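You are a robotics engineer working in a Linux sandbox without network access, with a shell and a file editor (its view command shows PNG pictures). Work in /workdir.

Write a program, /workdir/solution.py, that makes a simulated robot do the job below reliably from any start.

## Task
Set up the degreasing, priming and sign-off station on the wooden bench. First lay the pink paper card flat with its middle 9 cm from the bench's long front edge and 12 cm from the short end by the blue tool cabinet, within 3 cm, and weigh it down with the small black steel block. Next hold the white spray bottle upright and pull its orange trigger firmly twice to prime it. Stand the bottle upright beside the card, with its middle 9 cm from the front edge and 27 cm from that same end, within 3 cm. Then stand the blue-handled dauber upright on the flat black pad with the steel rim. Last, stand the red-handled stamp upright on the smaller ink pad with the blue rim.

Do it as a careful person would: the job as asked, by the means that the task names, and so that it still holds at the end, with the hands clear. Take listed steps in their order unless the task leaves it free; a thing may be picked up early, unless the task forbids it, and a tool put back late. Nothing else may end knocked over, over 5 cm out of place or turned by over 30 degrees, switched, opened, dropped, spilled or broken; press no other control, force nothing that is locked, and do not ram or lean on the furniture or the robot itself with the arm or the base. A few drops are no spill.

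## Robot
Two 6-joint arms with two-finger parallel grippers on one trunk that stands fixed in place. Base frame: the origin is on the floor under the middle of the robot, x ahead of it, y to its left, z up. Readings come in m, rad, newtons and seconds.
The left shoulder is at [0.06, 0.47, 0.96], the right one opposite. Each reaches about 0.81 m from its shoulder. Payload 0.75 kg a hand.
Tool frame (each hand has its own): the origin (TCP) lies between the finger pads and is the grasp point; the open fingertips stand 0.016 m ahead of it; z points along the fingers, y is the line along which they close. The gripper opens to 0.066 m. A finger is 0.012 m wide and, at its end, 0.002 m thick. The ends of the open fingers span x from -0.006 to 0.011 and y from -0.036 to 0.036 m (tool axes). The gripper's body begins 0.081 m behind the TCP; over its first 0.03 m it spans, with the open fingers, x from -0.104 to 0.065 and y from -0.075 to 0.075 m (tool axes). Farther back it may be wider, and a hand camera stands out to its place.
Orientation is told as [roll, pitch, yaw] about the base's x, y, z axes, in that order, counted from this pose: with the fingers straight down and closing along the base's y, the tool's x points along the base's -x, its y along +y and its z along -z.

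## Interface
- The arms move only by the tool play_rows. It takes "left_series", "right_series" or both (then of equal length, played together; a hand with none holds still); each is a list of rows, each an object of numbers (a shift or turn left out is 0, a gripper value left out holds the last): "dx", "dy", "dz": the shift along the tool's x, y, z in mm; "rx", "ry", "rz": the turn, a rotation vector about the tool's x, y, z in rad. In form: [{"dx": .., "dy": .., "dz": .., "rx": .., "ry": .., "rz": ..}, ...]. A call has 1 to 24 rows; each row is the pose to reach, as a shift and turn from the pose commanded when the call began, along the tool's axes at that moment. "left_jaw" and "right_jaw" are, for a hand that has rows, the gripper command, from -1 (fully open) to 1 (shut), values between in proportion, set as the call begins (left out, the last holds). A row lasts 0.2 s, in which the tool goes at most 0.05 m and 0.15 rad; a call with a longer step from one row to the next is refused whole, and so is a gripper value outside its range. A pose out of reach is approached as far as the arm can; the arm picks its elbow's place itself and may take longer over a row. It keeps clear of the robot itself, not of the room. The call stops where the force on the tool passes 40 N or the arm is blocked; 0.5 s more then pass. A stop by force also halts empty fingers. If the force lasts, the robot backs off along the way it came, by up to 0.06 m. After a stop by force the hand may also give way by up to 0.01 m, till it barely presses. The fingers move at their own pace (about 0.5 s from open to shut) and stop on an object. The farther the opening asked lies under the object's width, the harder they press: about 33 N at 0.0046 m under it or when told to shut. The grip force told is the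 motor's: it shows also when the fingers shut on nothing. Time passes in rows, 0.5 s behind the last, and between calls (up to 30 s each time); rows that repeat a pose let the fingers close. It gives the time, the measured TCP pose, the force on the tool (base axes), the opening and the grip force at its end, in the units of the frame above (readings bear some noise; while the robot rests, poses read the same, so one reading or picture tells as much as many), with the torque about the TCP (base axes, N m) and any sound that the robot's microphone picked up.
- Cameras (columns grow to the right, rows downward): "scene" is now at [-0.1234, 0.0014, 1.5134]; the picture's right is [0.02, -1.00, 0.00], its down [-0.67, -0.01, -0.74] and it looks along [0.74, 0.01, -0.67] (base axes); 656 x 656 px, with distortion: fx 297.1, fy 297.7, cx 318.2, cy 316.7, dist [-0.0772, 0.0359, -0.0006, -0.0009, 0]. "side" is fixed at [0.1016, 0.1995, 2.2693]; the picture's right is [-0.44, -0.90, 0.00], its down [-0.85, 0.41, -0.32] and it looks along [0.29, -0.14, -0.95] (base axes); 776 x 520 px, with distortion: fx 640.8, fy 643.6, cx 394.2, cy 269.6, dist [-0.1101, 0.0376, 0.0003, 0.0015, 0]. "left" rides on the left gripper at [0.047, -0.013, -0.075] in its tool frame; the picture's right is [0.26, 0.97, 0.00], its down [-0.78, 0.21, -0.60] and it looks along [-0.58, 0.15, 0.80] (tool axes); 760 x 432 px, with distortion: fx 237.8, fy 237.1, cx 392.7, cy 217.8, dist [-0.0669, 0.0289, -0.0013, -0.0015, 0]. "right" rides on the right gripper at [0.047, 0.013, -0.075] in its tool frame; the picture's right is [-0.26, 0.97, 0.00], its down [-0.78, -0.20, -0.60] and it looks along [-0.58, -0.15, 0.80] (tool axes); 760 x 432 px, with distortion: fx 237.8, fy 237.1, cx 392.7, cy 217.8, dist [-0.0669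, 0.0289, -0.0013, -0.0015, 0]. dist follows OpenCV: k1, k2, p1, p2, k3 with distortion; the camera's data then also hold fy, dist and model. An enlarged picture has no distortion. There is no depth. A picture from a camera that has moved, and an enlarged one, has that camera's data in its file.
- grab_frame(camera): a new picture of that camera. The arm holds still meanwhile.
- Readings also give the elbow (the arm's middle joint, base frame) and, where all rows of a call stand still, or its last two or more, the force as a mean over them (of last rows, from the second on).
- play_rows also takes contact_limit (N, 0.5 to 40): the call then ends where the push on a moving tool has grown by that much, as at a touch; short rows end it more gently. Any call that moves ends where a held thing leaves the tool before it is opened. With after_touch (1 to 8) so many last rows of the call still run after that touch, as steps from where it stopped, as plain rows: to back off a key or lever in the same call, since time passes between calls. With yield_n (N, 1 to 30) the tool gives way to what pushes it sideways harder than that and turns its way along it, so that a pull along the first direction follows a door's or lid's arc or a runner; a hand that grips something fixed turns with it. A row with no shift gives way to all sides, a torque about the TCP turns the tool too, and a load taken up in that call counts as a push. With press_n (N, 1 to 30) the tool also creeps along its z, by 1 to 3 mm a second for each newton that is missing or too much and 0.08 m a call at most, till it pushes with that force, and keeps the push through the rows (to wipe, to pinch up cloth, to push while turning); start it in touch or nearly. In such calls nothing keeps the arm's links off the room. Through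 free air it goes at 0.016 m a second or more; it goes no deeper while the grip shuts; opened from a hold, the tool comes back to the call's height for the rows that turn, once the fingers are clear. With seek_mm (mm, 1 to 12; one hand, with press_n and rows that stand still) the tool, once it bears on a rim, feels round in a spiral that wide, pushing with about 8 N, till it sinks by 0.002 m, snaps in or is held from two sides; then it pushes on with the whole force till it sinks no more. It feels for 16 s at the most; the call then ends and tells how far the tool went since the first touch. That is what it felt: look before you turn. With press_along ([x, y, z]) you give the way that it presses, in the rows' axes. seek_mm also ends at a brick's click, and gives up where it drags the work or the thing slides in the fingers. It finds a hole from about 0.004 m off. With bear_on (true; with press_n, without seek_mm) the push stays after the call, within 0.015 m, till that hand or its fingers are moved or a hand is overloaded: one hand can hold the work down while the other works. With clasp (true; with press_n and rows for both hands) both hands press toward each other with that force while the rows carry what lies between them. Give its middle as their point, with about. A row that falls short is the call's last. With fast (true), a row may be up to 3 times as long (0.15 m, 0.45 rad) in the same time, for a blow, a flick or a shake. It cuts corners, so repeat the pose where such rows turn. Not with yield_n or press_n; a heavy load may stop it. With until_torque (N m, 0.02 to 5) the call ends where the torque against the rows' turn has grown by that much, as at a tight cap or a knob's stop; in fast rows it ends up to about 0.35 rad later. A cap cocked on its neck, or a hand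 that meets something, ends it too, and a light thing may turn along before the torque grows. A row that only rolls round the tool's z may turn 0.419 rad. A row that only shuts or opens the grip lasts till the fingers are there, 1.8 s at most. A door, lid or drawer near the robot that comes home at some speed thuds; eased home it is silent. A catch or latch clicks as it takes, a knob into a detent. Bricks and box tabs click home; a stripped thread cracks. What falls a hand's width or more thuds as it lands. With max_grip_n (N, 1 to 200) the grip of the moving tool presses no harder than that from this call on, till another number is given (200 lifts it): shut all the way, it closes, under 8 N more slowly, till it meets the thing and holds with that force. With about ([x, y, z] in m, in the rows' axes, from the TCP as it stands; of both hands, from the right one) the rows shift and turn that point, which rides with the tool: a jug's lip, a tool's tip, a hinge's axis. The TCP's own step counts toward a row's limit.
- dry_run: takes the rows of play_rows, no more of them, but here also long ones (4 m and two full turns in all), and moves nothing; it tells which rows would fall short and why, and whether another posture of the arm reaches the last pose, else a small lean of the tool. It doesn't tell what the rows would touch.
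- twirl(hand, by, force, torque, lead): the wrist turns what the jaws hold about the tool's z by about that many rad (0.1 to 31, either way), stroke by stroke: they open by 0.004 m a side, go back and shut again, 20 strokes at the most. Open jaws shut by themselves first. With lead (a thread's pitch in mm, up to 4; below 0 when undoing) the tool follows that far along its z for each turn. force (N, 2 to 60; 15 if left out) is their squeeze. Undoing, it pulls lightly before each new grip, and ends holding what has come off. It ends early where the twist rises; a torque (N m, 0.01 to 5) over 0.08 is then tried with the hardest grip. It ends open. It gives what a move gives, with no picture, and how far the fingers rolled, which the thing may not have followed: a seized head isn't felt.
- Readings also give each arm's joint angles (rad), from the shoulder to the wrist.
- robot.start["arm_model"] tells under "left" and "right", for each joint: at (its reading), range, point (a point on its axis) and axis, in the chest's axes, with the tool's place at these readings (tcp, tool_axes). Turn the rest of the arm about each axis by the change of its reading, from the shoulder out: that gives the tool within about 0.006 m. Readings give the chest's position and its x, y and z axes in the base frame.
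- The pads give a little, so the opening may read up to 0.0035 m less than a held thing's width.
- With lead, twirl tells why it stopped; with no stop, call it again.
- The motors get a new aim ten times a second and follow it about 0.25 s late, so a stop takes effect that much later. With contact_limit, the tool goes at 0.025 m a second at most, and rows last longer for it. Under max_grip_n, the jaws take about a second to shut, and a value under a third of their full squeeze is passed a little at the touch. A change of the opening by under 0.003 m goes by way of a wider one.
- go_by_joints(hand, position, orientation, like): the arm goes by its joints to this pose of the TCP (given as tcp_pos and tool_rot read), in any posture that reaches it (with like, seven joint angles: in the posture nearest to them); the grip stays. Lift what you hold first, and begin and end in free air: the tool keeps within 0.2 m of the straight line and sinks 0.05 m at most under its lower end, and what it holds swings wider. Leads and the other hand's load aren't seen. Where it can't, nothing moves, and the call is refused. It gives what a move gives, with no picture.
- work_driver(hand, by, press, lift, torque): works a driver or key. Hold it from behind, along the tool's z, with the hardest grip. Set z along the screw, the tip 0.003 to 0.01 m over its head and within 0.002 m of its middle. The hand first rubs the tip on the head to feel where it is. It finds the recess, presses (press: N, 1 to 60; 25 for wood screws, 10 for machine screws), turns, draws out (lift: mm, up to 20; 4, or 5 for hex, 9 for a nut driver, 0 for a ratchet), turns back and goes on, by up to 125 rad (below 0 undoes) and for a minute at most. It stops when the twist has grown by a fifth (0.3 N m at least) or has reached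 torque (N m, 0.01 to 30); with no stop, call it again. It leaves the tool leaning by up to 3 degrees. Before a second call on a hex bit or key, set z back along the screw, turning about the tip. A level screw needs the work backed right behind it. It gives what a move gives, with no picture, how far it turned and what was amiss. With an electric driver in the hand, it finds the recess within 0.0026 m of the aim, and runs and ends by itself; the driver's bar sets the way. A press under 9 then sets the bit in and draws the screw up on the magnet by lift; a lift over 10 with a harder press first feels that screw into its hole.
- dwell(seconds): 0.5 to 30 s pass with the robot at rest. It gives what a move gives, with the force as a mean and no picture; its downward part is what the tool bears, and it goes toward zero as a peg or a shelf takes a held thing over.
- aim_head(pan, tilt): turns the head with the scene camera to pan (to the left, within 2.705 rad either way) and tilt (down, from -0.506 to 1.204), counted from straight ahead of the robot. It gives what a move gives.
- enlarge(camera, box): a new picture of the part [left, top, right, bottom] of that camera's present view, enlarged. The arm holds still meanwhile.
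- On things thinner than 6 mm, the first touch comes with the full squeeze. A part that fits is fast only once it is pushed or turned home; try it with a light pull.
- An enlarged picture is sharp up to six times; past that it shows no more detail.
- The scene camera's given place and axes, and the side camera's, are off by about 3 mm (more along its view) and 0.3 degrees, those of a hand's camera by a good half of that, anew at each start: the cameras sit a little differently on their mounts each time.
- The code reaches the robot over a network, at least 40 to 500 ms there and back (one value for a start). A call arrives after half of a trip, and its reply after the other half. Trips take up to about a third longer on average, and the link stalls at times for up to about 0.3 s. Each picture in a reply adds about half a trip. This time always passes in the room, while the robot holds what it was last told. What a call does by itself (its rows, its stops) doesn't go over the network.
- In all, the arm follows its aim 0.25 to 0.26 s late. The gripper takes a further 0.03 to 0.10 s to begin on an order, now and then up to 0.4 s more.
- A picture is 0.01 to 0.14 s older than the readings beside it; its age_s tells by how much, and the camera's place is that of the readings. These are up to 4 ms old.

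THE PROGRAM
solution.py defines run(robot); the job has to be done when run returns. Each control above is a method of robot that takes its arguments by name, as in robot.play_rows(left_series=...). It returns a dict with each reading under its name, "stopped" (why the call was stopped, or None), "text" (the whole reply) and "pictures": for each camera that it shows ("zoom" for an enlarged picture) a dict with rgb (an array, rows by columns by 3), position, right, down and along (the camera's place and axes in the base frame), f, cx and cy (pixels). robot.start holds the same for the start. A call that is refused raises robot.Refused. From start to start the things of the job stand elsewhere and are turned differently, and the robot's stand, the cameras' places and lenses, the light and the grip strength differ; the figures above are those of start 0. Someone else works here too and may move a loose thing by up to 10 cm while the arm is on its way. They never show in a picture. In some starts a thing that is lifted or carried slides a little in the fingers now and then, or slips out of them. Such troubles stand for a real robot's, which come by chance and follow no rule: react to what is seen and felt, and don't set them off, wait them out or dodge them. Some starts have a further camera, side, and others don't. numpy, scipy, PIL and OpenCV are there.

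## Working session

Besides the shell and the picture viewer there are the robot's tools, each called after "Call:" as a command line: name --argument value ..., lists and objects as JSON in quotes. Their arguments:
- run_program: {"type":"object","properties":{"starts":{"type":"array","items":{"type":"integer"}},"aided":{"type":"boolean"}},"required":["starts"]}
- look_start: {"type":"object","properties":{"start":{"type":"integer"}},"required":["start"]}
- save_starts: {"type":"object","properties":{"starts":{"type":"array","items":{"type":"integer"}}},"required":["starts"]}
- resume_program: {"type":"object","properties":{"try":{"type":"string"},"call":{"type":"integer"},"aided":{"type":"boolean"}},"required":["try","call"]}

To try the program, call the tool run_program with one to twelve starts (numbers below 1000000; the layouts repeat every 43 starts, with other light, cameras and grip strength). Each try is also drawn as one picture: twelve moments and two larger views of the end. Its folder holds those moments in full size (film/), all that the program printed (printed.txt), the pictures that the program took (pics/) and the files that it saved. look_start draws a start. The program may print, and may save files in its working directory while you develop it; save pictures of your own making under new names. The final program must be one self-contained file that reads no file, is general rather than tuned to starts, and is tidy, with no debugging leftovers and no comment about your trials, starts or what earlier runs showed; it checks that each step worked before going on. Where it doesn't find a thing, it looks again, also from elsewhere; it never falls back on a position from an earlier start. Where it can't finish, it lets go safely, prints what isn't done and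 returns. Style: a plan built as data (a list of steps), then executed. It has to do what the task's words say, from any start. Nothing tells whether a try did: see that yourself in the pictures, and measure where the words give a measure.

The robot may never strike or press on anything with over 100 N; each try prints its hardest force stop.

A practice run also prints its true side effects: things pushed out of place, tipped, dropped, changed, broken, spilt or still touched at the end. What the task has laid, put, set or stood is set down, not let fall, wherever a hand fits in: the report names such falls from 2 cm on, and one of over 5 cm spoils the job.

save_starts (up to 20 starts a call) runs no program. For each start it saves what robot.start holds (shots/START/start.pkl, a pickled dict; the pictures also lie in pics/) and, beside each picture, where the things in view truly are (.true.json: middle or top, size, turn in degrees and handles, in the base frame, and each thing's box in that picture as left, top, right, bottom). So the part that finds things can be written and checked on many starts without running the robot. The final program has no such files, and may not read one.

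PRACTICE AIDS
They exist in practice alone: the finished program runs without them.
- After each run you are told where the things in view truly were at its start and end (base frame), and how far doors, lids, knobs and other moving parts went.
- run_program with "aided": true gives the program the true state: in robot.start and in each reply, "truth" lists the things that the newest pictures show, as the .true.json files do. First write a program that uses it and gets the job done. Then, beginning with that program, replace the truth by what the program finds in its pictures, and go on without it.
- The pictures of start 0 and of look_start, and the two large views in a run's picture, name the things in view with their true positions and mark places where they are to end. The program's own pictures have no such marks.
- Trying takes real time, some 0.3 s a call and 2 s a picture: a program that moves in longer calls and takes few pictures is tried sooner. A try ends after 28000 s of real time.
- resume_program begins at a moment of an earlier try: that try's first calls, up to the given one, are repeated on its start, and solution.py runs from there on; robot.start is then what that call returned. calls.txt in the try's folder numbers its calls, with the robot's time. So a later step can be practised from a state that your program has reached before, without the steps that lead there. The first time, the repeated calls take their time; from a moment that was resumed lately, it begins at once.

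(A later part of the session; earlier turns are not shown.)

Call:
run_program --starts '[226,227,228,229,230,231,232,233,234,235,236,237]' --aided false

```text
start 226: the program ran to its end; ended at 281 s after 173 calls; force stops 0; side effects: none; picture: runs/045_start226/film.png
truly, at the start (base frame, m): index card middle [0.493, -0.178, 0.901], turned 180.0 degrees; fitting bench top top [0.78, 0.85, 0.9], turned -90.0 degrees; setting block middle [0.48, -0.32, 0.912], turned 180.0 degrees; spray bottle middle [0.502, 0.031, 1.035], turned 90.0 degrees; spray bottle trigger middle [0.502, -0.005, 1.125], turned to -0.0 degrees (shut 0.0, open 20.0); primer dauber middle [0.512, 0.333, 0.942], turned 152.0 degrees; primer pad middle [0.51, 0.221, 0.909], turned 30.0 degrees; rubber stamp middle [0.519, -0.271, 0.939], turned -4.0 degrees; ink pad middle [0.702, -0.175, 0.907], turned -67.0 degrees
truly, at the end (base frame, m): index card middle [0.52, -0.213, 0.901], turned -180.0 degrees; fitting bench top top [0.78, 0.85, 0.9], turned -90.0 degrees; setting block middle [0.522, -0.212, 0.915], turned -179.0 degrees; spray bottle middle [0.515, -0.088, 1.035], turned 88.0 degrees; spray bottle trigger middle [0.514, -0.124, 1.125], turned to -0.0 degrees (shut 0.0, open 20.0); primer dauber middle [0.511, 0.221, 0.961], turned -172.0 degrees; primer pad middle [0.51, 0.221, 0.909], turned 30.0 degrees; rubber stamp middle [0.703, -0.178, 0.953], turned -47.0 degrees; ink pad middle [0.702, -0.175, 0.907], turned -67.0 degrees; plastic cup middle [0.55, 0.56, 0.95], turned 180.0 degrees; kitchen scale tare button middle [0.514, 0.725, 0.919], slid to -0.0 (shut 0.0, open 0.002)
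truly, parts that move: spray bottle trigger turns from 0 (shut) to 20 (open) degrees: -0 at the start, -0 to 20 on the way, -0 at the end; kitchen scale tare button slides from 0 (shut) to 2 (open) mm: -0 at the start, -0 to -0 on the way, -0 at the end; right fitting bench drawer slides from 0 (shut) to 465 (open) mm: 0 at the start, 0 to 0 on the way, 0 at the end; warming oven heat dial turns from 0 (shut) to 270 (open) degrees: -0 at the start, -0 to -0 on the way, -0 at the end; warming oven door turns from 0 (shut) to 110 (open) degrees: 0 at the start, 0 to 0 on the way, 0 at the end
Planning anew: the card is not where it was.
Planning anew: the card is not where it was.
All steps are done.

start 227: the program ran to its end; ended at 275 s after 193 calls; force stops 0; side effects: none; picture: runs/045_start227/film.png
truly, at the start (base frame, m): index card middle [0.431, -0.214, 0.901], turned -180.0 degrees; fitting bench top top [0.73, 0.8, 0.9], turned -90.0 degrees; setting block middle [0.466, -0.381, 0.912], turned 107.0 degrees; spray bottle middle [0.44, -0.043, 1.035], turned 90.0 degrees; spray bottle trigger middle [0.44, -0.079, 1.125], turned to -0.0 degrees (shut 0.0, open 20.0); primer dauber middle [0.501, 0.254, 0.942], turned 130.0 degrees; primer pad middle [0.508, 0.112, 0.909], turned -80.0 degrees; rubber stamp middle [0.598, -0.354, 0.939], turned 121.0 degrees; ink pad middle [0.563, -0.238, 0.907], turned 174.0 degrees; plastic cup middle [0.5, 0.51, 0.95], turned -180.0 degrees; kitchen scale tare button middle [0.464, 0.675, 0.919], slid to -0.0 (shut 0.0, open 0.002); adhesive nozzle middle [0.64, 0.455, 0.93], turned -180.0 degrees; adhesive nozzle middle [0.67, 0.535, 0.93], turned -180.0 degrees; kitchen scale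 middle [0.55, 0.73, 0.909], turned -90.0 degrees; sponge middle [0.7, 0.35, 0.916]; adhesive nozzle middle [0.745, 0.48, 0.93], turned -180.0 degrees
truly, at the end (base frame, m): index card middle [0.453, -0.28, 0.901], turned 180.0 degrees; fitting bench top top [0.73, 0.8, 0.9], turned -90.0 degrees; setting block middle [0.454, -0.281, 0.915], turned 120.0 degrees; spray bottle middle [0.473, -0.117, 1.035], turned 83.0 degrees; spray bottle trigger middle [0.469, -0.153, 1.125], turned to -0.0 degrees (shut 0.0, open 20.0); primer dauber middle [0.507, 0.111, 0.961], turned 99.0 degrees; primer pad middle [0.508, 0.112, 0.909], turned -80.0 degrees; rubber stamp middle [0.566, -0.237, 0.953], turned 156.0 degrees; ink pad middle [0.564, -0.237, 0.907], turned -176.0 degrees; plastic cup middle [0.5, 0.51, 0.95], turned -180.0 degrees; kitchen scale tare button middle [0.464, 0.675, 0.919], slid to -0.0 (shut 0.0, open 0.002); kitchen scale middle [0.55, 0.73, 0.909], turned -90.0 degrees; adhesive nozzle middle [0.64, 0.455, 0.93], turned -180.0 degrees
truly, parts that move: spray bottle trigger turns from 0 (shut) to 20 (open) degrees: -0 at the start, -0 to 20 on the way, -0 at the end; kitchen scale tare button slides from 0 (shut) to 2 (open) mm: -0 at the start, -0 to -0 on the way, -0 at the end; warming oven door turns from 0 (shut) to 110 (open) degrees: 0 at the start, 0 to 0 on the way, 0 at the end; warming oven heat dial turns from 0 (shut) to 270 (open) degrees: -0 at the start, -0 to -0 on the way, -0 at the end; right fitting bench drawer slides from 0 (shut) to 465 (open) mm: 0 at the start, 0 to 0 on the way, 0 at the end
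All steps are done.

start 228: the program ran to its end; ended at 294 s after 192 calls; force stops 0; side effects: none; picture: runs/045_start228/film.png
truly, at the start (base frame, m): index card middle [0.494, -0.172, 0.901], turned 180.0 degrees; fitting bench top top [0.73, 0.75, 0.9], turned -90.0 degrees; setting block middle [0.457, -0.433, 0.912], turned -118.0 degrees; spray bottle middle [0.46, -0.02, 1.035], turned 90.0 degrees; spray bottle trigger middle [0.46, -0.056, 1.125], turned to -0.0 degrees (shut 0.0, open 20.0); primer dauber middle [0.486, 0.361, 0.942], turned 172.0 degrees; primer pad middle [0.428, 0.221, 0.909], turned 102.0 degrees; rubber stamp middle [0.448, -0.344, 0.939], turned 90.0 degrees; ink pad middle [0.663, -0.192, 0.907], turned -55.0 degrees; plastic cup middle [0.5, 0.46, 0.95], turned 180.0 degrees; kitchen scale tare button middle [0.464, 0.625, 0.919], slid to -0.0 (shut 0.0, open 0.002); adhesive nozzle middle [0.64, 0.405, 0.93], turned 180.0 degrees; kitchen scale middle [0.55, 0.68, 0.909], turned -90.0 degrees; adhesive nozzle middle [0.67, 0.485, 0.93], turned 180.0 degrees; sponge middle [0.7, 0.3, 0.916]; adhesive nozzle middle [0.745, 0.43, 0.93], turned 180.0 degrees
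truly, at the end (base frame, m): index card middle [0.469, -0.332, 0.901], turned -179.0 degrees; fitting bench top top [0.73, 0.75, 0.9], turned -90.0 degrees; setting block middle [0.471, -0.329, 0.915], turned -120.0 degrees; spray bottle middle [0.469, -0.183, 1.035], turned 99.0 degrees; spray bottle trigger middle [0.475, -0.22, 1.125], turned to -0.0 degrees (shut 0.0, open 20.0); primer dauber middle [0.428, 0.219, 0.961], turned 111.0 degrees; primer pad middle [0.428, 0.221, 0.909], turned 102.0 degrees; rubber stamp middle [0.666, -0.192, 0.953], turned 106.0 degrees; ink pad middle [0.664, -0.192, 0.907], turned -55.0 degrees; kitchen scale tare button middle [0.464, 0.625, 0.919], slid to -0.0 (shut 0.0, open 0.002); plastic cup middle [0.5, 0.46, 0.95], turned 180.0 degrees; kitchen scale middle [0.55, 0.68, 0.909], turned -90.0 degrees
truly, parts that move: spray bottle trigger turns from 0 (shut) to 20 (open) degrees: -0 at the start, -0 to 20 on the way, -0 at the end; kitchen scale tare button slides from 0 (shut) to 2 (open) mm: -0 at the start, -0 to -0 on the way, -0 at the end; warming oven door turns from 0 (shut) to 110 (open) degrees: 0 at the start, 0 to 0 on the way, 0 at the end; warming oven heat dial turns from 0 (shut) to 270 (open) degrees: -0 at the start, -0 to -0 on the way, -0 at the end; right fitting bench drawer slides from 0 (shut) to 465 (open) mm: 0 at the start, 0 to 0 on the way, 0 at the end
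All steps are done.

start 229: the program ran to its end; ended at 233 s after 163 calls; force stops 0; side effects: none; picture: runs/045_start229/film.png
truly, at the start (base frame, m): index card middle [0.472, -0.143, 0.901], turned -180.0 degrees; setting block middle [0.45, -0.328, 0.912], turned -23.0 degrees; spray bottle middle [0.436, -0.012, 1.035], turned 90.0 degrees; spray bottle trigger middle [0.436, -0.048, 1.125], turned to -0.0 degrees (shut 0.0, open 20.0); primer dauber middle [0.489, 0.313, 0.942], turned 18.0 degrees; primer pad middle [0.491, 0.157, 0.909], turned -23.0 degrees; rubber stamp middle [0.44, -0.255, 0.939], turned 70.0 degrees; ink pad middle [0.653, -0.266, 0.907], turned -167.0 degrees; plastic cup middle [0.5, 0.56, 0.95], turned -180.0 degrees; adhesive nozzle middle [0.64, 0.505, 0.93], turned -180.0 degrees; kitchen scale tare button middle [0.464, 0.725, 0.919], slid to -0.0 (shut 0.0, open 0.002); adhesive nozzle middle [0.67, 0.585, 0.93], turned -180.0 degrees; sponge middle [0.7, 0.4, 0.916]; measuring jug middle [0.68, 0.24, 0.972], turned 20.0 degrees; kitchen scale middle [0.55, 0.78, 0.909], turned -90.0 degrees; adhesive nozzle middle [0.745, 0.53, 0.93], turned -180.0 degrees
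truly, at the end (base frame, m): index card middle [0.466, -0.235, 0.901], turned 180.0 degrees; fitting bench top top [0.73, 0.85, 0.9], turned -90.0 degrees; setting block middle [0.47, -0.234, 0.915], turned -29.0 degrees; spray bottle middle [0.468, -0.07, 1.035], turned 103.0 degrees; spray bottle trigger middle [0.477, -0.106, 1.125], turned to -0.0 degrees (shut 0.0, open 20.0); primer dauber middle [0.488, 0.154, 0.961], turned -25.0 degrees; primer pad middle [0.491, 0.157, 0.909], turned -23.0 degrees; rubber stamp middle [0.648, -0.271, 0.953], turned 86.0 degrees; ink pad middle [0.653, -0.266, 0.907], turned -167.0 degrees; plastic cup middle [0.5, 0.56, 0.95], turned -180.0 degrees; kitchen scale tare button middle [0.464, 0.725, 0.919], slid to -0.0 (shut 0.0, open 0.002); adhesive nozzle middle [0.64, 0.505, 0.93], turned -180.0 degrees; kitchen scale middle [0.55, 0.78, 0.909], turned -90.0 degrees
truly, parts that move: spray bottle trigger turns from 0 (shut) to 20 (open) degrees: -0 at the start, -0 to 20 on the way, -0 at the end; kitchen scale tare button slides from 0 (shut) to 2 (open) mm: -0 at the start, -0 to -0 on the way, -0 at the end; warming oven door turns from 0 (shut) to 110 (open) degrees: 0 at the start, 0 to 0 on the way, 0 at the end; warming oven heat dial turns from 0 (shut) to 270 (open) degrees: -0 at the start, -0 to -0 on the way, -0 at the end; right fitting bench drawer slides from 0 (shut) to 465 (open) mm: 0 at the start, 0 to 0 on the way, 0 at the end
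All steps are done.

start 230: the program ran to its end; ended at 320 s after 216 calls; force stops 0; side effects: none; picture: runs/045_start230/film.png
truly, at the start (base frame, m): index card middle [0.476, -0.173, 0.901], turned -180.0 degrees; fitting bench top top [0.78, 0.8, 0.9], turned -90.0 degrees; setting block middle [0.461, -0.386, 0.912], turned 176.0 degrees; spray bottle middle [0.505, -0.059, 1.035], turned 90.0 degrees; spray bottle trigger middle [0.505, -0.095, 1.125], turned to -0.0 degrees (shut 0.0, open 20.0); primer dauber middle [0.535, 0.388, 0.942], turned -134.0 degrees; primer pad middle [0.529, 0.276, 0.909], turned 117.0 degrees; rubber stamp middle [0.579, -0.267, 0.939], turned 56.0 degrees; ink pad middle [0.689, -0.165, 0.907], turned 39.0 degrees
truly, at the end (base frame, m): index card middle [0.519, -0.278, 0.901], turned 180.0 degrees; fitting bench top top [0.78, 0.8, 0.9], turned -90.0 degrees; setting block middle [0.52, -0.277, 0.915], turned -180.0 degrees; spray bottle middle [0.522, -0.132, 1.035], turned 80.0 degrees; spray bottle trigger middle [0.515, -0.168, 1.125], turned to -0.0 degrees (shut 0.0, open 20.0); primer dauber middle [0.528, 0.274, 0.961], turned 144.0 degrees; primer pad middle [0.529, 0.276, 0.909], turned 117.0 degrees; rubber stamp middle [0.691, -0.163, 0.953], turned 57.0 degrees; ink pad middle [0.689, -0.165, 0.907], turned 38.0 degrees; plastic cup middle [0.55, 0.51, 0.95], turned -180.0 degrees; kitchen scale tare button middle [0.514, 0.675, 0.919], slid to -0.0 (shut 0.0, open 0.002)
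truly, parts that move: spray bottle trigger turns from 0 (shut) to 20 (open) degrees: -0 at the start, -0 to 20 on the way, -0 at the end; kitchen scale tare button slides from 0 (shut) to 2 (open) mm: -0 at the start, -0 to -0 on the way, -0 at the end; warming oven heat dial turns from 0 (shut) to 270 (open) degrees: -0 at the start, -0 to -0 on the way, -0 at the end; warming oven door turns from 0 (shut) to 110 (open) degrees: 0 at the start, 0 to 0 on the way, 0 at the end; right fitting bench drawer slides from 0 (shut) to 465 (open) mm: 0 at the start, 0 to 0 on the way, 0 at the end
Setback: the bottle has slid down in the fingers.
All steps are done.

start 231: the program ran to its end; ended at 221 s after 141 calls; force stops 0; side effects: none; picture: runs/045_start231/film.png
truly, at the start (base frame, m): index card middle [0.43, -0.101, 0.901], turned -180.0 degrees; fitting bench top top [0.73, 0.85, 0.9], turned -90.0 degrees; setting block middle [0.462, -0.322, 0.912], turned -8.0 degrees; spray bottle middle [0.41, 0.062, 1.035], turned 90.0 degrees; spray bottle trigger middle [0.41, 0.026, 1.125], turned to -0.0 degrees (shut 0.0, open 20.0); primer dauber middle [0.519, 0.322, 0.942], turned 23.0 degrees; primer pad middle [0.445, 0.204, 0.909], turned 4.0 degrees; rubber stamp middle [0.606, -0.248, 0.939], turned -94.0 degrees; ink pad middle [0.58, -0.143, 0.907], turned 95.0 degrees; warming oven door middle [0.711, -0.134, 1.215], turned to 0.0 degrees (shut 0.0, open 110.0); warming oven heat dial middle [0.694, -0.24, 0.972], turned to -0.0 degrees (shut 0.0, open 270.0)
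truly, at the end (base frame, m): index card middle [0.471, -0.233, 0.901], turned 178.0 degrees; fitting bench top top [0.73, 0.85, 0.9], turned -90.0 degrees; setting block middle [0.473, -0.232, 0.915], turned -1.0 degrees; spray bottle middle [0.48, -0.081, 1.035], turned 91.0 degrees; spray bottle trigger middle [0.481, -0.118, 1.125], turned to -0.0 degrees (shut 0.0, open 20.0); primer dauber middle [0.443, 0.204, 0.961], turned 3.0 degrees; primer pad middle [0.445, 0.204, 0.909], turned 4.0 degrees; rubber stamp middle [0.583, -0.142, 0.953], turned -87.0 degrees; ink pad middle [0.58, -0.143, 0.907], turned 95.0 degrees; plastic cup middle [0.5, 0.56, 0.95], turned -180.0 degrees; kitchen scale tare button middle [0.464, 0.725, 0.919], slid to -0.0 (shut 0.0, open 0.002); kitchen scale middle [0.55, 0.78, 0.909], turned -90.0 degrees; adhesive nozzle middle [0.64, 0.505, 0.93], turned -180.0 degrees
truly, parts that move: spray bottle trigger turns from 0 (shut) to 20 (open) degrees: -0 at the start, -0 to 20 on the way, -0 at the end; warming oven door turns from 0 (shut) to 110 (open) degrees: 0 at the start, 0 to 0 on the way, 0 at the end; warming oven heat dial turns from 0 (shut) to 270 (open) degrees: -0 at the start, -0 to -0 on the way, -0 at the end; kitchen scale tare button slides from 0 (shut) to 2 (open) mm: -0 at the start, -0 to -0 on the way, -0 at the end; right fitting bench drawer slides from 0 (shut) to 465 (open) mm: 0 at the start, 0 to 0 on the way, 0 at the end
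All steps are done.

start 232: the program ran to its end; ended at 337 s after 225 calls; force stops 0; side effects: none; picture: runs/045_start232/film.png
truly, at the start (base frame, m): index card middle [0.394, 0.008, 0.901], turned -180.0 degrees; fitting bench top top [0.68, 1.0, 0.9], turned -90.0 degrees; setting block middle [0.38, -0.17, 0.912], turned -180.0 degrees; spray bottle middle [0.446, 0.17, 1.035], turned 90.0 degrees; spray bottle trigger middle [0.446, 0.134, 1.125], turned to -0.0 degrees (shut 0.0, open 20.0); primer dauber middle [0.364, 0.448, 0.942], turned 77.0 degrees; primer pad middle [0.448, 0.3, 0.909], turned -140.0 degrees; rubber stamp middle [0.591, -0.165, 0.939], turned -145.0 degrees; ink pad middle [0.563, 0.04, 0.907], turned 57.0 degrees; warming oven door middle [0.661, 0.016, 1.215], turned to 0.0 degrees (shut 0.0, open 110.0); warming oven heat dial middle [0.644, -0.09, 0.972], turned to -0.0 degrees (shut 0.0, open 270.0); measuring jug middle [0.63, 0.39, 0.972], turned 20.0 degrees; right fitting bench drawer middle [0.547, 0.261, 0.777], slid to 0.0 (shut 0.0, open 0.465)
truly, at the end (base frame, m): index card middle [0.414, -0.059, 0.901], turned -180.0 degrees; fitting bench top top [0.68, 1.0, 0.9], turned -90.0 degrees; setting block middle [0.415, -0.058, 0.915], turned -180.0 degrees; spray bottle middle [0.418, 0.067, 1.035], turned 72.0 degrees; spray bottle trigger middle [0.407, 0.032, 1.125], turned to -0.0 degrees (shut 0.0, open 20.0); primer dauber middle [0.447, 0.3, 0.961], turned 38.0 degrees; primer pad middle [0.448, 0.3, 0.909], turned -140.0 degrees; rubber stamp middle [0.564, 0.039, 0.953], turned -124.0 degrees; ink pad middle [0.563, 0.04, 0.907], turned 57.0 degrees; plastic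 cup middle [0.45, 0.71, 0.95], turned -180.0 degrees; adhesive nozzle middle [0.59, 0.655, 0.93], turned -180.0 degrees; measuring jug middle [0.63, 0.39, 0.972], turned 20.0 degrees; kitchen scale tare button middle [0.414, 0.875, 0.919], slid to -0.0 (shut 0.0, open 0.002); sponge middle [0.65, 0.55, 0.916]
truly, parts that move: spray bottle trigger turns from 0 (shut) to 20 (open) degrees: -0 at the start, -0 to 20 on the way, -0 at the end; warming oven door turns from 0 (shut) to 110 (open) degrees: 0 at the start, 0 to 0 on the way, 0 at the end; warming oven heat dial turns from 0 (shut) to 270 (open) degrees: -0 at the start, -0 to -0 on the way, -0 at the end; right fitting bench drawer slides from 0 (shut) to 465 (open) mm: 0 at the start, 0 to 0 on the way, 0 at the end; kitchen scale tare button slides from 0 (shut) to 2 (open) mm: -0 at the start, -0 to -0 on the way, -0 at the end
All steps are done.

start 233: the program ran to its end; ended at 344 s after 185 calls; force stops 0; side effects: none; picture: runs/045_start233/film.png
truly, at the start (base frame, m): index card middle [0.436, -0.327, 0.901], turned -180.0 degrees; fitting bench top top [0.73, 0.75, 0.9], turned -90.0 degrees; setting block middle [0.4, -0.432, 0.912], turned -89.0 degrees; spray bottle middle [0.481, -0.066, 1.035], turned 90.0 degrees; spray bottle trigger middle [0.481, -0.102, 1.125], turned to -0.0 degrees (shut 0.0, open 20.0); primer dauber middle [0.468, 0.32, 0.942], turned 175.0 degrees; primer pad middle [0.464, 0.054, 0.909], turned -168.0 degrees; rubber stamp middle [0.545, -0.389, 0.939], turned 18.0 degrees; ink pad middle [0.657, -0.312, 0.907], turned -48.0 degrees; plastic cup middle [0.5, 0.46, 0.95], turned -180.0 degrees; kitchen scale tare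 button middle [0.464, 0.625, 0.919], slid to -0.0 (shut 0.0, open 0.002); adhesive nozzle middle [0.64, 0.405, 0.93], turned -180.0 degrees; kitchen scale middle [0.55, 0.68, 0.909], turned -90.0 degrees; adhesive nozzle middle [0.67, 0.485, 0.93], turned -180.0 degrees; sponge middle [0.7, 0.3, 0.916]; adhesive nozzle middle [0.745, 0.43, 0.93], turned -180.0 degrees
truly, at the end (base frame, m): index card middle [0.469, -0.332, 0.901], turned -179.0 degrees; fitting bench top top [0.73, 0.75, 0.9], turned -90.0 degrees; setting block middle [0.472, -0.334, 0.915], turned -59.0 degrees; spray bottle middle [0.46, -0.178, 1.035], turned 101.0 degrees; spray bottle trigger middle [0.467, -0.214, 1.125], turned to -0.0 degrees (shut 0.0, open 20.0); primer dauber middle [0.464, 0.056, 0.961], turned 175.0 degrees; primer pad middle [0.464, 0.054, 0.909], turned -168.0 degrees; rubber stamp middle [0.655, -0.312, 0.953], turned 52.0 degrees; ink pad middle [0.659, -0.311, 0.907], turned -48.0 degrees; kitchen scale tare button middle [0.464, 0.625, 0.919], slid to -0.0 (shut 0.0, open 0.002); plastic cup middle [0.5, 0.46, 0.95], turned -180.0 degrees; kitchen scale middle [0.55, 0.68, 0.909], turned -90.0 degrees; adhesive nozzle middle [0.64, 0.405, 0.93], turned -180.0 degrees
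truly, parts that move: spray bottle trigger turns from 0 (shut) to 20 (open) degrees: -0 at the start, -0 to 20 on the way, -0 at the end; kitchen scale tare button slides from 0 (shut) to 2 (open) mm: -0 at the start, -0 to -0 on the way, -0 at the end; warming oven door turns from 0 (shut) to 110 (open) degrees: 0 at the start, 0 to 0 on the way, 0 at the end; right fitting bench drawer slides from 0 (shut) to 465 (open) mm: 0 at the start, 0 to 0 on the way, 0 at the end; warming oven heat dial turns from 0 (shut) to 270 (open) degrees: -0 at the start, -0 to -0 on the way, -0 at the end
Planning anew: the card is not where it was.
All steps are done.

start 234: the program ran to its end; ended at 210 s after 144 calls; force stops 0; side effects: none; picture: runs/045_start234/film.png
truly, at the start (base frame, m): index card middle [0.434, -0.173, 0.901], turned -180.0 degrees; fitting bench top top [0.73, 0.85, 0.9], turned -90.0 degrees; setting block middle [0.419, -0.33, 0.912], turned -167.0 degrees; spray bottle middle [0.47, -0.009, 1.035], turned 90.0 degrees; spray bottle trigger middle [0.47, -0.045, 1.125], turned to -0.0 degrees (shut 0.0, open 20.0); primer dauber middle [0.557, 0.414, 0.942], turned -158.0 degrees; primer pad middle [0.462, 0.177, 0.909], turned -148.0 degrees; rubber stamp middle [0.649, -0.264, 0.939], turned 169.0 degrees; ink pad middle [0.659, -0.187, 0.907], turned 12.0 degrees; warming oven door middle [0.711, -0.134, 1.215], turned to 0.0 degrees (shut 0.0, open 110.0); warming oven heat dial middle [0.694, -0.24, 0.972], turned to -0.0 degrees (shut 0.0, open 270.0)
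truly, at the end (base frame, m): index card middle [0.472, -0.233, 0.901], turned -179.0 degrees; fitting bench top top [0.73, 0.85, 0.9], turned -90.0 degrees; setting block middle [0.475, -0.231, 0.915], turned -180.0 degrees; spray bottle middle [0.473, -0.093, 1.035], turned 90.0 degrees; spray bottle trigger middle [0.473, -0.13, 1.125], turned to -0.0 degrees (shut 0.0, open 20.0); primer dauber middle [0.462, 0.176, 0.961], turned -145.0 degrees; primer pad middle [0.462, 0.177, 0.909], turned -148.0 degrees; rubber stamp middle [0.661, -0.179, 0.953], turned -169.0 degrees; ink pad middle [0.66, -0.186, 0.907], turned 12.0 degrees; plastic cup middle [0.5, 0.56, 0.95], turned -180.0 degrees; kitchen scale tare button middle [0.464, 0.725, 0.919], slid to -0.0 (shut 0.0, open 0.002); adhesive nozzle middle [0.64, 0.505, 0.93], turned -180.0 degrees; kitchen scale middle [0.55, 0.78, 0.909], turned -90.0 degrees
truly, parts that move: spray bottle trigger turns from 0 (shut) to 20 (open) degrees: -0 at the start, -0 to 20 on the way, -0 at the end; warming oven door turns from 0 (shut) to 110 (open) degrees: 0 at the start, 0 to 0 on the way, 0 at the end; warming oven heat dial turns from 0 (shut) to 270 (open) degrees: -0 at the start, -0 to -0 on the way, -0 at the end; kitchen scale tare button slides from 0 (shut) to 2 (open) mm: -0 at the start, -0 to -0 on the way, -0 at the end; right fitting bench drawer slides from 0 (shut) to 465 (open) mm: 0 at the start, 0 to 0 on the way, 0 at the end
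All steps are done.

start 235: the program ran to its end; ended at 244 s after 154 calls; force stops 0; side effects: none; picture: runs/045_start235/film.png
truly, at the start (base frame, m): index card middle [0.427, -0.234, 0.901], turned 180.0 degrees; fitting bench top top [0.73, 0.85, 0.9], turned -90.0 degrees; setting block middle [0.432, -0.33, 0.912], turned 51.0 degrees; spray bottle middle [0.413, -0.063, 1.035], turned 90.0 degrees; spray bottle trigger middle [0.413, -0.099, 1.125], turned to -0.0 degrees (shut 0.0, open 20.0); primer dauber middle [0.461, 0.232, 0.942], turned 133.0 degrees; primer pad middle [0.436, 0.126, 0.909], turned -109.0 degrees; rubber stamp middle [0.66, -0.266, 0.939], turned -51.0 degrees; ink pad middle [0.615, -0.077, 0.907], turned -3.0 degrees; warming oven door middle [0.711, -0.134, 1.215], turned to 0.0 degrees (shut 0.0, open 110.0); warming oven heat dial middle [0.694, -0.24, 0.972], turned to -0.0 degrees (shut 0.0, open 270.0)
truly, at the end (base frame, m): index card middle [0.468, -0.228, 0.901], turned -176.0 degrees; fitting bench top top [0.73, 0.85, 0.9], turned -90.0 degrees; setting block middle [0.47, -0.226, 0.915], turned 64.0 degrees; spray bottle middle [0.476, -0.075, 1.035], turned 80.0 degrees; spray bottle trigger middle [0.47, -0.111, 1.125], turned to -0.0 degrees (shut 0.0, open 20.0); primer dauber middle [0.432, 0.124, 0.961], turned 67.0 degrees; primer pad middle [0.436, 0.126, 0.909], turned -109.0 degrees; rubber stamp middle [0.616, -0.074, 0.953], turned -26.0 degrees; ink pad middle [0.615, -0.077, 0.907], turned -3.0 degrees; plastic cup middle [0.5, 0.56, 0.95], turned 180.0 degrees; kitchen scale tare button middle [0.464, 0.725, 0.919], slid to -0.0 (shut 0.0, open 0.002);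 kitchen scale middle [0.55, 0.78, 0.909], turned -90.0 degrees; adhesive nozzle middle [0.64, 0.505, 0.93], turned 180.0 degrees
truly, parts that move: spray bottle trigger turns from 0 (shut) to 20 (open) degrees: -0 at the start, -0 to 20 on the way, -0 at the end; warming oven door turns from 0 (shut) to 110 (open) degrees: 0 at the start, 0 to 0 on the way, 0 at the end; warming oven heat dial turns from 0 (shut) to 270 (open) degrees: -0 at the start, -0 to -0 on the way, -0 at the end; kitchen scale tare button slides from 0 (shut) to 2 (open) mm: -0 at the start, -0 to -0 on the way, -0 at the end; right fitting bench drawer slides from 0 (shut) to 465 (open) mm: 0 at the start, 0 to 0 on the way, 0 at the end
Planning anew: the card is not where it was.
Planning anew: the card is not where it was.
All steps are done.

start 236: the program ran to its end; ended at 362 s after 208 calls; force stops 0; side effects: none; picture: runs/045_start236/film.png
truly, at the start (base frame, m): index card middle [0.47, -0.07, 0.901], turned -180.0 degrees; fitting bench top top [0.73, 0.85, 0.9], turned -90.0 degrees; setting block middle [0.449, -0.323, 0.912], turned 168.0 degrees; spray bottle middle [0.43, 0.047, 1.035], turned 90.0 degrees; spray bottle trigger middle [0.43, 0.011, 1.125], turned to -0.0 degrees (shut 0.0, open 20.0); primer dauber middle [0.425, 0.345, 0.942], turned 118.0 degrees; primer pad middle [0.512, 0.32, 0.909], turned 90.0 degrees; rubber stamp middle [0.601, -0.203, 0.939], turned 109.0 degrees; ink pad middle [0.458, -0.245, 0.907], turned -172.0 degrees
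truly, at the end (base frame, m): index card middle [0.469, -0.209, 0.901], turned -179.0 degrees; fitting bench top top [0.73, 0.85, 0.9], turned -90.0 degrees; setting block middle [0.472, -0.191, 0.915], turned -179.0 degrees; spray bottle middle [0.48, -0.097, 1.035], turned 100.0 degrees; spray bottle trigger middle [0.486, -0.133, 1.125], turned to -0.0 degrees (shut 0.0, open 20.0); primer dauber middle [0.509, 0.319, 0.961], turned 88.0 degrees; primer pad middle [0.512, 0.32, 0.909], turned 90.0 degrees; rubber stamp middle [0.462, -0.28, 0.953], turned 159.0 degrees; ink pad middle [0.462, -0.282, 0.907], turned 177.0 degrees; plastic cup middle [0.5, 0.56, 0.95], turned -180.0 degrees; kitchen scale tare button middle [0.464, 0.725, 0.919], slid to -0.0 (shut 0.0, open 0.002); adhesive nozzle middle [0.64, 0.505, 0.93], turned -180.0 degrees; kitchen scale middle [0.55, 0.78, 0.909], turned -90.0 degrees
truly, parts that move: spray bottle trigger turns from 0 (shut) to 20 (open) degrees: -0 at the start, -0 to 20 on the way, -0 at the end; kitchen scale tare button slides from 0 (shut) to 2 (open) mm: -0 at the start, -0 to -0 on the way, -0 at the end; warming oven heat dial turns from 0 (shut) to 270 (open) degrees: -0 at the start, -0 to -0 on the way, -0 at the end; warming oven door turns from 0 (shut) to 110 (open) degrees: 0 at the start, 0 to 0 on the way, 0 at the end; right fitting bench drawer slides from 0 (shut) to 465 (open) mm: 0 at the start, 0 to 0 on the way, 0 at the end
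Planning anew: the ink pad is not where it was.
Planning anew: the ink pad is not where it was.
All steps are done.

start 237: the program ran to its end; ended at 311 s after 188 calls; force stops 0; side effects: none; picture: runs/045_start237/film.png
truly, at the start (base frame, m): index card middle [0.483, -0.146, 0.901], turned -180.0 degrees; fitting bench top top [0.78, 0.8, 0.9], turned -90.0 degrees; setting block middle [0.521, -0.375, 0.912], turned -5.0 degrees; spray bottle middle [0.524, -0.04, 1.035], turned 90.0 degrees; spray bottle trigger middle [0.524, -0.076, 1.125], turned to -0.0 degrees (shut 0.0, open 20.0); primer dauber middle [0.518, 0.291, 0.942], turned 177.0 degrees; primer pad middle [0.546, 0.121, 0.909], turned 69.0 degrees; rubber stamp middle [0.498, -0.255, 0.939], turned -48.0 degrees; ink pad middle [0.697, -0.296, 0.907], turned 124.0 degrees
truly, at the end (base frame, m): index card middle [0.52, -0.279, 0.901], turned -180.0 degrees; fitting bench top top [0.78, 0.8, 0.9], turned -90.0 degrees; setting block middle [0.523, -0.278, 0.915], turned 1.0 degrees; spray bottle middle [0.527, -0.131, 1.035], turned 79.0 degrees; spray bottle trigger middle [0.52, -0.167, 1.125], turned to -0.0 degrees (shut 0.0, open 20.0); primer dauber middle [0.543, 0.118, 0.961], turned 107.0 degrees; primer pad middle [0.546, 0.121, 0.909], turned 69.0 degrees; rubber stamp middle [0.691, -0.296, 0.953], turned -94.0 degrees; ink pad middle [0.697, -0.296, 0.907], turned 124.0 degrees; plastic cup middle [0.55, 0.51, 0.95], turned -180.0 degrees; kitchen scale tare button middle [0.514, 0.675, 0.919], slid to -0.0 (shut 0.0, open 0.002)
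truly, parts that move: spray bottle trigger turns from 0 (shut) to 20 (open) degrees: -0 at the start, -0 to 20 on the way, -0 at the end; kitchen scale tare button slides from 0 (shut) to 2 (open) mm: -0 at the start, -0 to -0 on the way, -0 at the end; warming oven door turns from 0 (shut) to 110 (open) degrees: 0 at the start, 0 to 0 on the way, 0 at the end; warming oven heat dial turns from 0 (shut) to 270 (open) degrees: -0 at the start, -0 to -0 on the way, -0 at the end; right fitting bench drawer slides from 0 (shut) to 465 (open) mm: 0 at the start, 0 to 0 on the way, 0 at the end
Planning anew: the card is not where it was.
Planning anew: the card is not where it was.
All steps are done.
```

```bash
cd /workdir; ls runs/045_start226; ls dev/*.py dev/*.sh | tr '\n' ' '; python3 - <<'EOF'
import numpy as np
# start: bench top xy, card, block, bottle, dauber, primer, stamp, ink
R={226:((.78,.85),(.52,-.213),(.522,-.212),(.515,-.088),(.511,.221),(.51,.221),(.703,-.178),(.702,-.175)),
227:((.73,.8),(.453,-.28),(.454,-.281),(.473,-.117),(.507,.111),(.508,.112),(.566,-.237),(.564,-.237)),
228:((.73,.75),(.469,-.332),(.471,-.329),(.469,-.183),(.428,.219),(.428,.221),(.666,-.192),(.664,-.192)),
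229:((.73,.85),(.466,-.235),(.47,-.234),(.468,-.07),(.488,.154),(.491,.157),(.648,-.271),(.653,-.266)),
230:((.78,.8),(.519,-.278),(.52,-.277),(.522,-.132),(.528,.274),(.529,.276),(.691,-.163),(.689,-.165)),
231:((.73,.85),(.471,-.233),(.473,-.232),(.48,-.081),(.443,.204),(.445,.204),(.583,-.142),(.58,-.143)),
232:((.68,1.0),(.414,-.059),(.415,-.058),(.418,.067),(.447,.3),(.448,.3),(.564,.039),(.563,.04)),
233:((.73,.75),(.469,-.332),(.472,-.334),(.46,-.178),(.464,.056),(.464,.054),(.655,-.312),(.659,-.311)),
234:((.73,.85),(.472,-.233),(.475,-.231),(.473,-.093),(.462,.176),(.462,.177),(.661,-.179),(.66,-.186)),
235:((.73,.85),(.468,-.228),(.47,-.226),(.476,-.075),(.432,.124),(.436,.126),(.616,-.074),(.615,-.077)),
236:((.73,.85),(.469,-.209),(.472,-.191),(.48,-.097),(.509,.319),(.512,.32),(.462,-.28),(.462,-.282)),
237:((.78,.8),(.52,-.279),(.523,-.278),(.527,-.131),(.543,.118),(.546,.121),(.691,-.296),(.697,-.296))}
for s,v in R.items():
    b,c,k,o,d,p,st,i=map(np.array,v); z=b-[.35,1.2]; n=lambda x:round(1000*np.linalg.norm(x))
    print(s,'card',n(c-z-[.09,.12]),'bottle',n(o-z-[.09,.27]),'block',n(k-c),'dauber',n(d-p),'stamp',n(st-i))
EOF
```

```text
calls.txt
film
film.png
pics
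printed.txt
solution.py
dev/base0.py dev/build.sh dev/dbg.py dev/ed.py dev/err1.py dev/kin0.py dev/lag.py dev/lag2.py dev/lib.py dev/looks.py dev/m1.py dev/mf.py dev/mont.py dev/ov1.py dev/ov2.py dev/ov3.py dev/p0_head.py dev/p1_geom.py dev/p2_view.py dev/p3_things.py dev/p4_arm.py dev/p5_room.py dev/p6_handle.py dev/p7_steps.py dev/reg1.py dev/reg2.py dev/t1.py dev/t10.py dev/t11.py dev/t12.py dev/t13.py dev/t14.py dev/t15.py dev/t16.py dev/t17.py dev/t18.py dev/t19.py dev/t2.py dev/t20.py dev/t21.py dev/t22.py dev/t23.py dev/t24.py dev/t25.py dev/t26.py dev/t27.py dev/t28.py dev/t29.py dev/t3.py dev/t30.py dev/t31.py dev/t32.py dev/t33.py dev/t34.py dev/t35.py dev/t36.py dev/t37.py dev/t38.py dev/t39.py dev/t4.py dev/t40.py dev/t41.py dev/t42.py dev/t43.py dev/t44.py dev/t45.py dev/t46.py dev/t47.py dev/t48.py dev/t49.py dev/t5.py dev/t6.py dev/t7.py dev/t8.py dev/t9.py dev/tr.sh dev/tr2.sh dev/x1.py dev/x2.py dev/x3.py dev/x4.py dev/x5.py dev/x6.py dev/x7.py dev/x8.py dev/x9.py 226 card 17 bottle 9 block 2 dauber 1 stamp 3
227 card 17 bottle 13 block 1 dauber 1 stamp 2
228 card 2 bottle 3 block 4 dauber 2 stamp 2
229 card 6 bottle 10 block 4 dauber 4 stamp 7
230 card 2 bottle 3 block 1 dauber 2 stamp 3
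231 card 3 bottle 10 block 2 dauber 2 stamp 3
232 card 22 bottle 4 block 1 dauber 1 stamp 1
233 card 2 bottle 10 block 4 dauber 2 stamp 4
234 card 4 bottle 13 block 4 dauber 1 stamp 7
235 card 3 bottle 8 block 3 dauber 4 stamp 3
236 card 21 bottle 20 block 18 dauber 3 stamp 2
237 card 1 bottle 7 block 3 dauber 4 stamp 6
```

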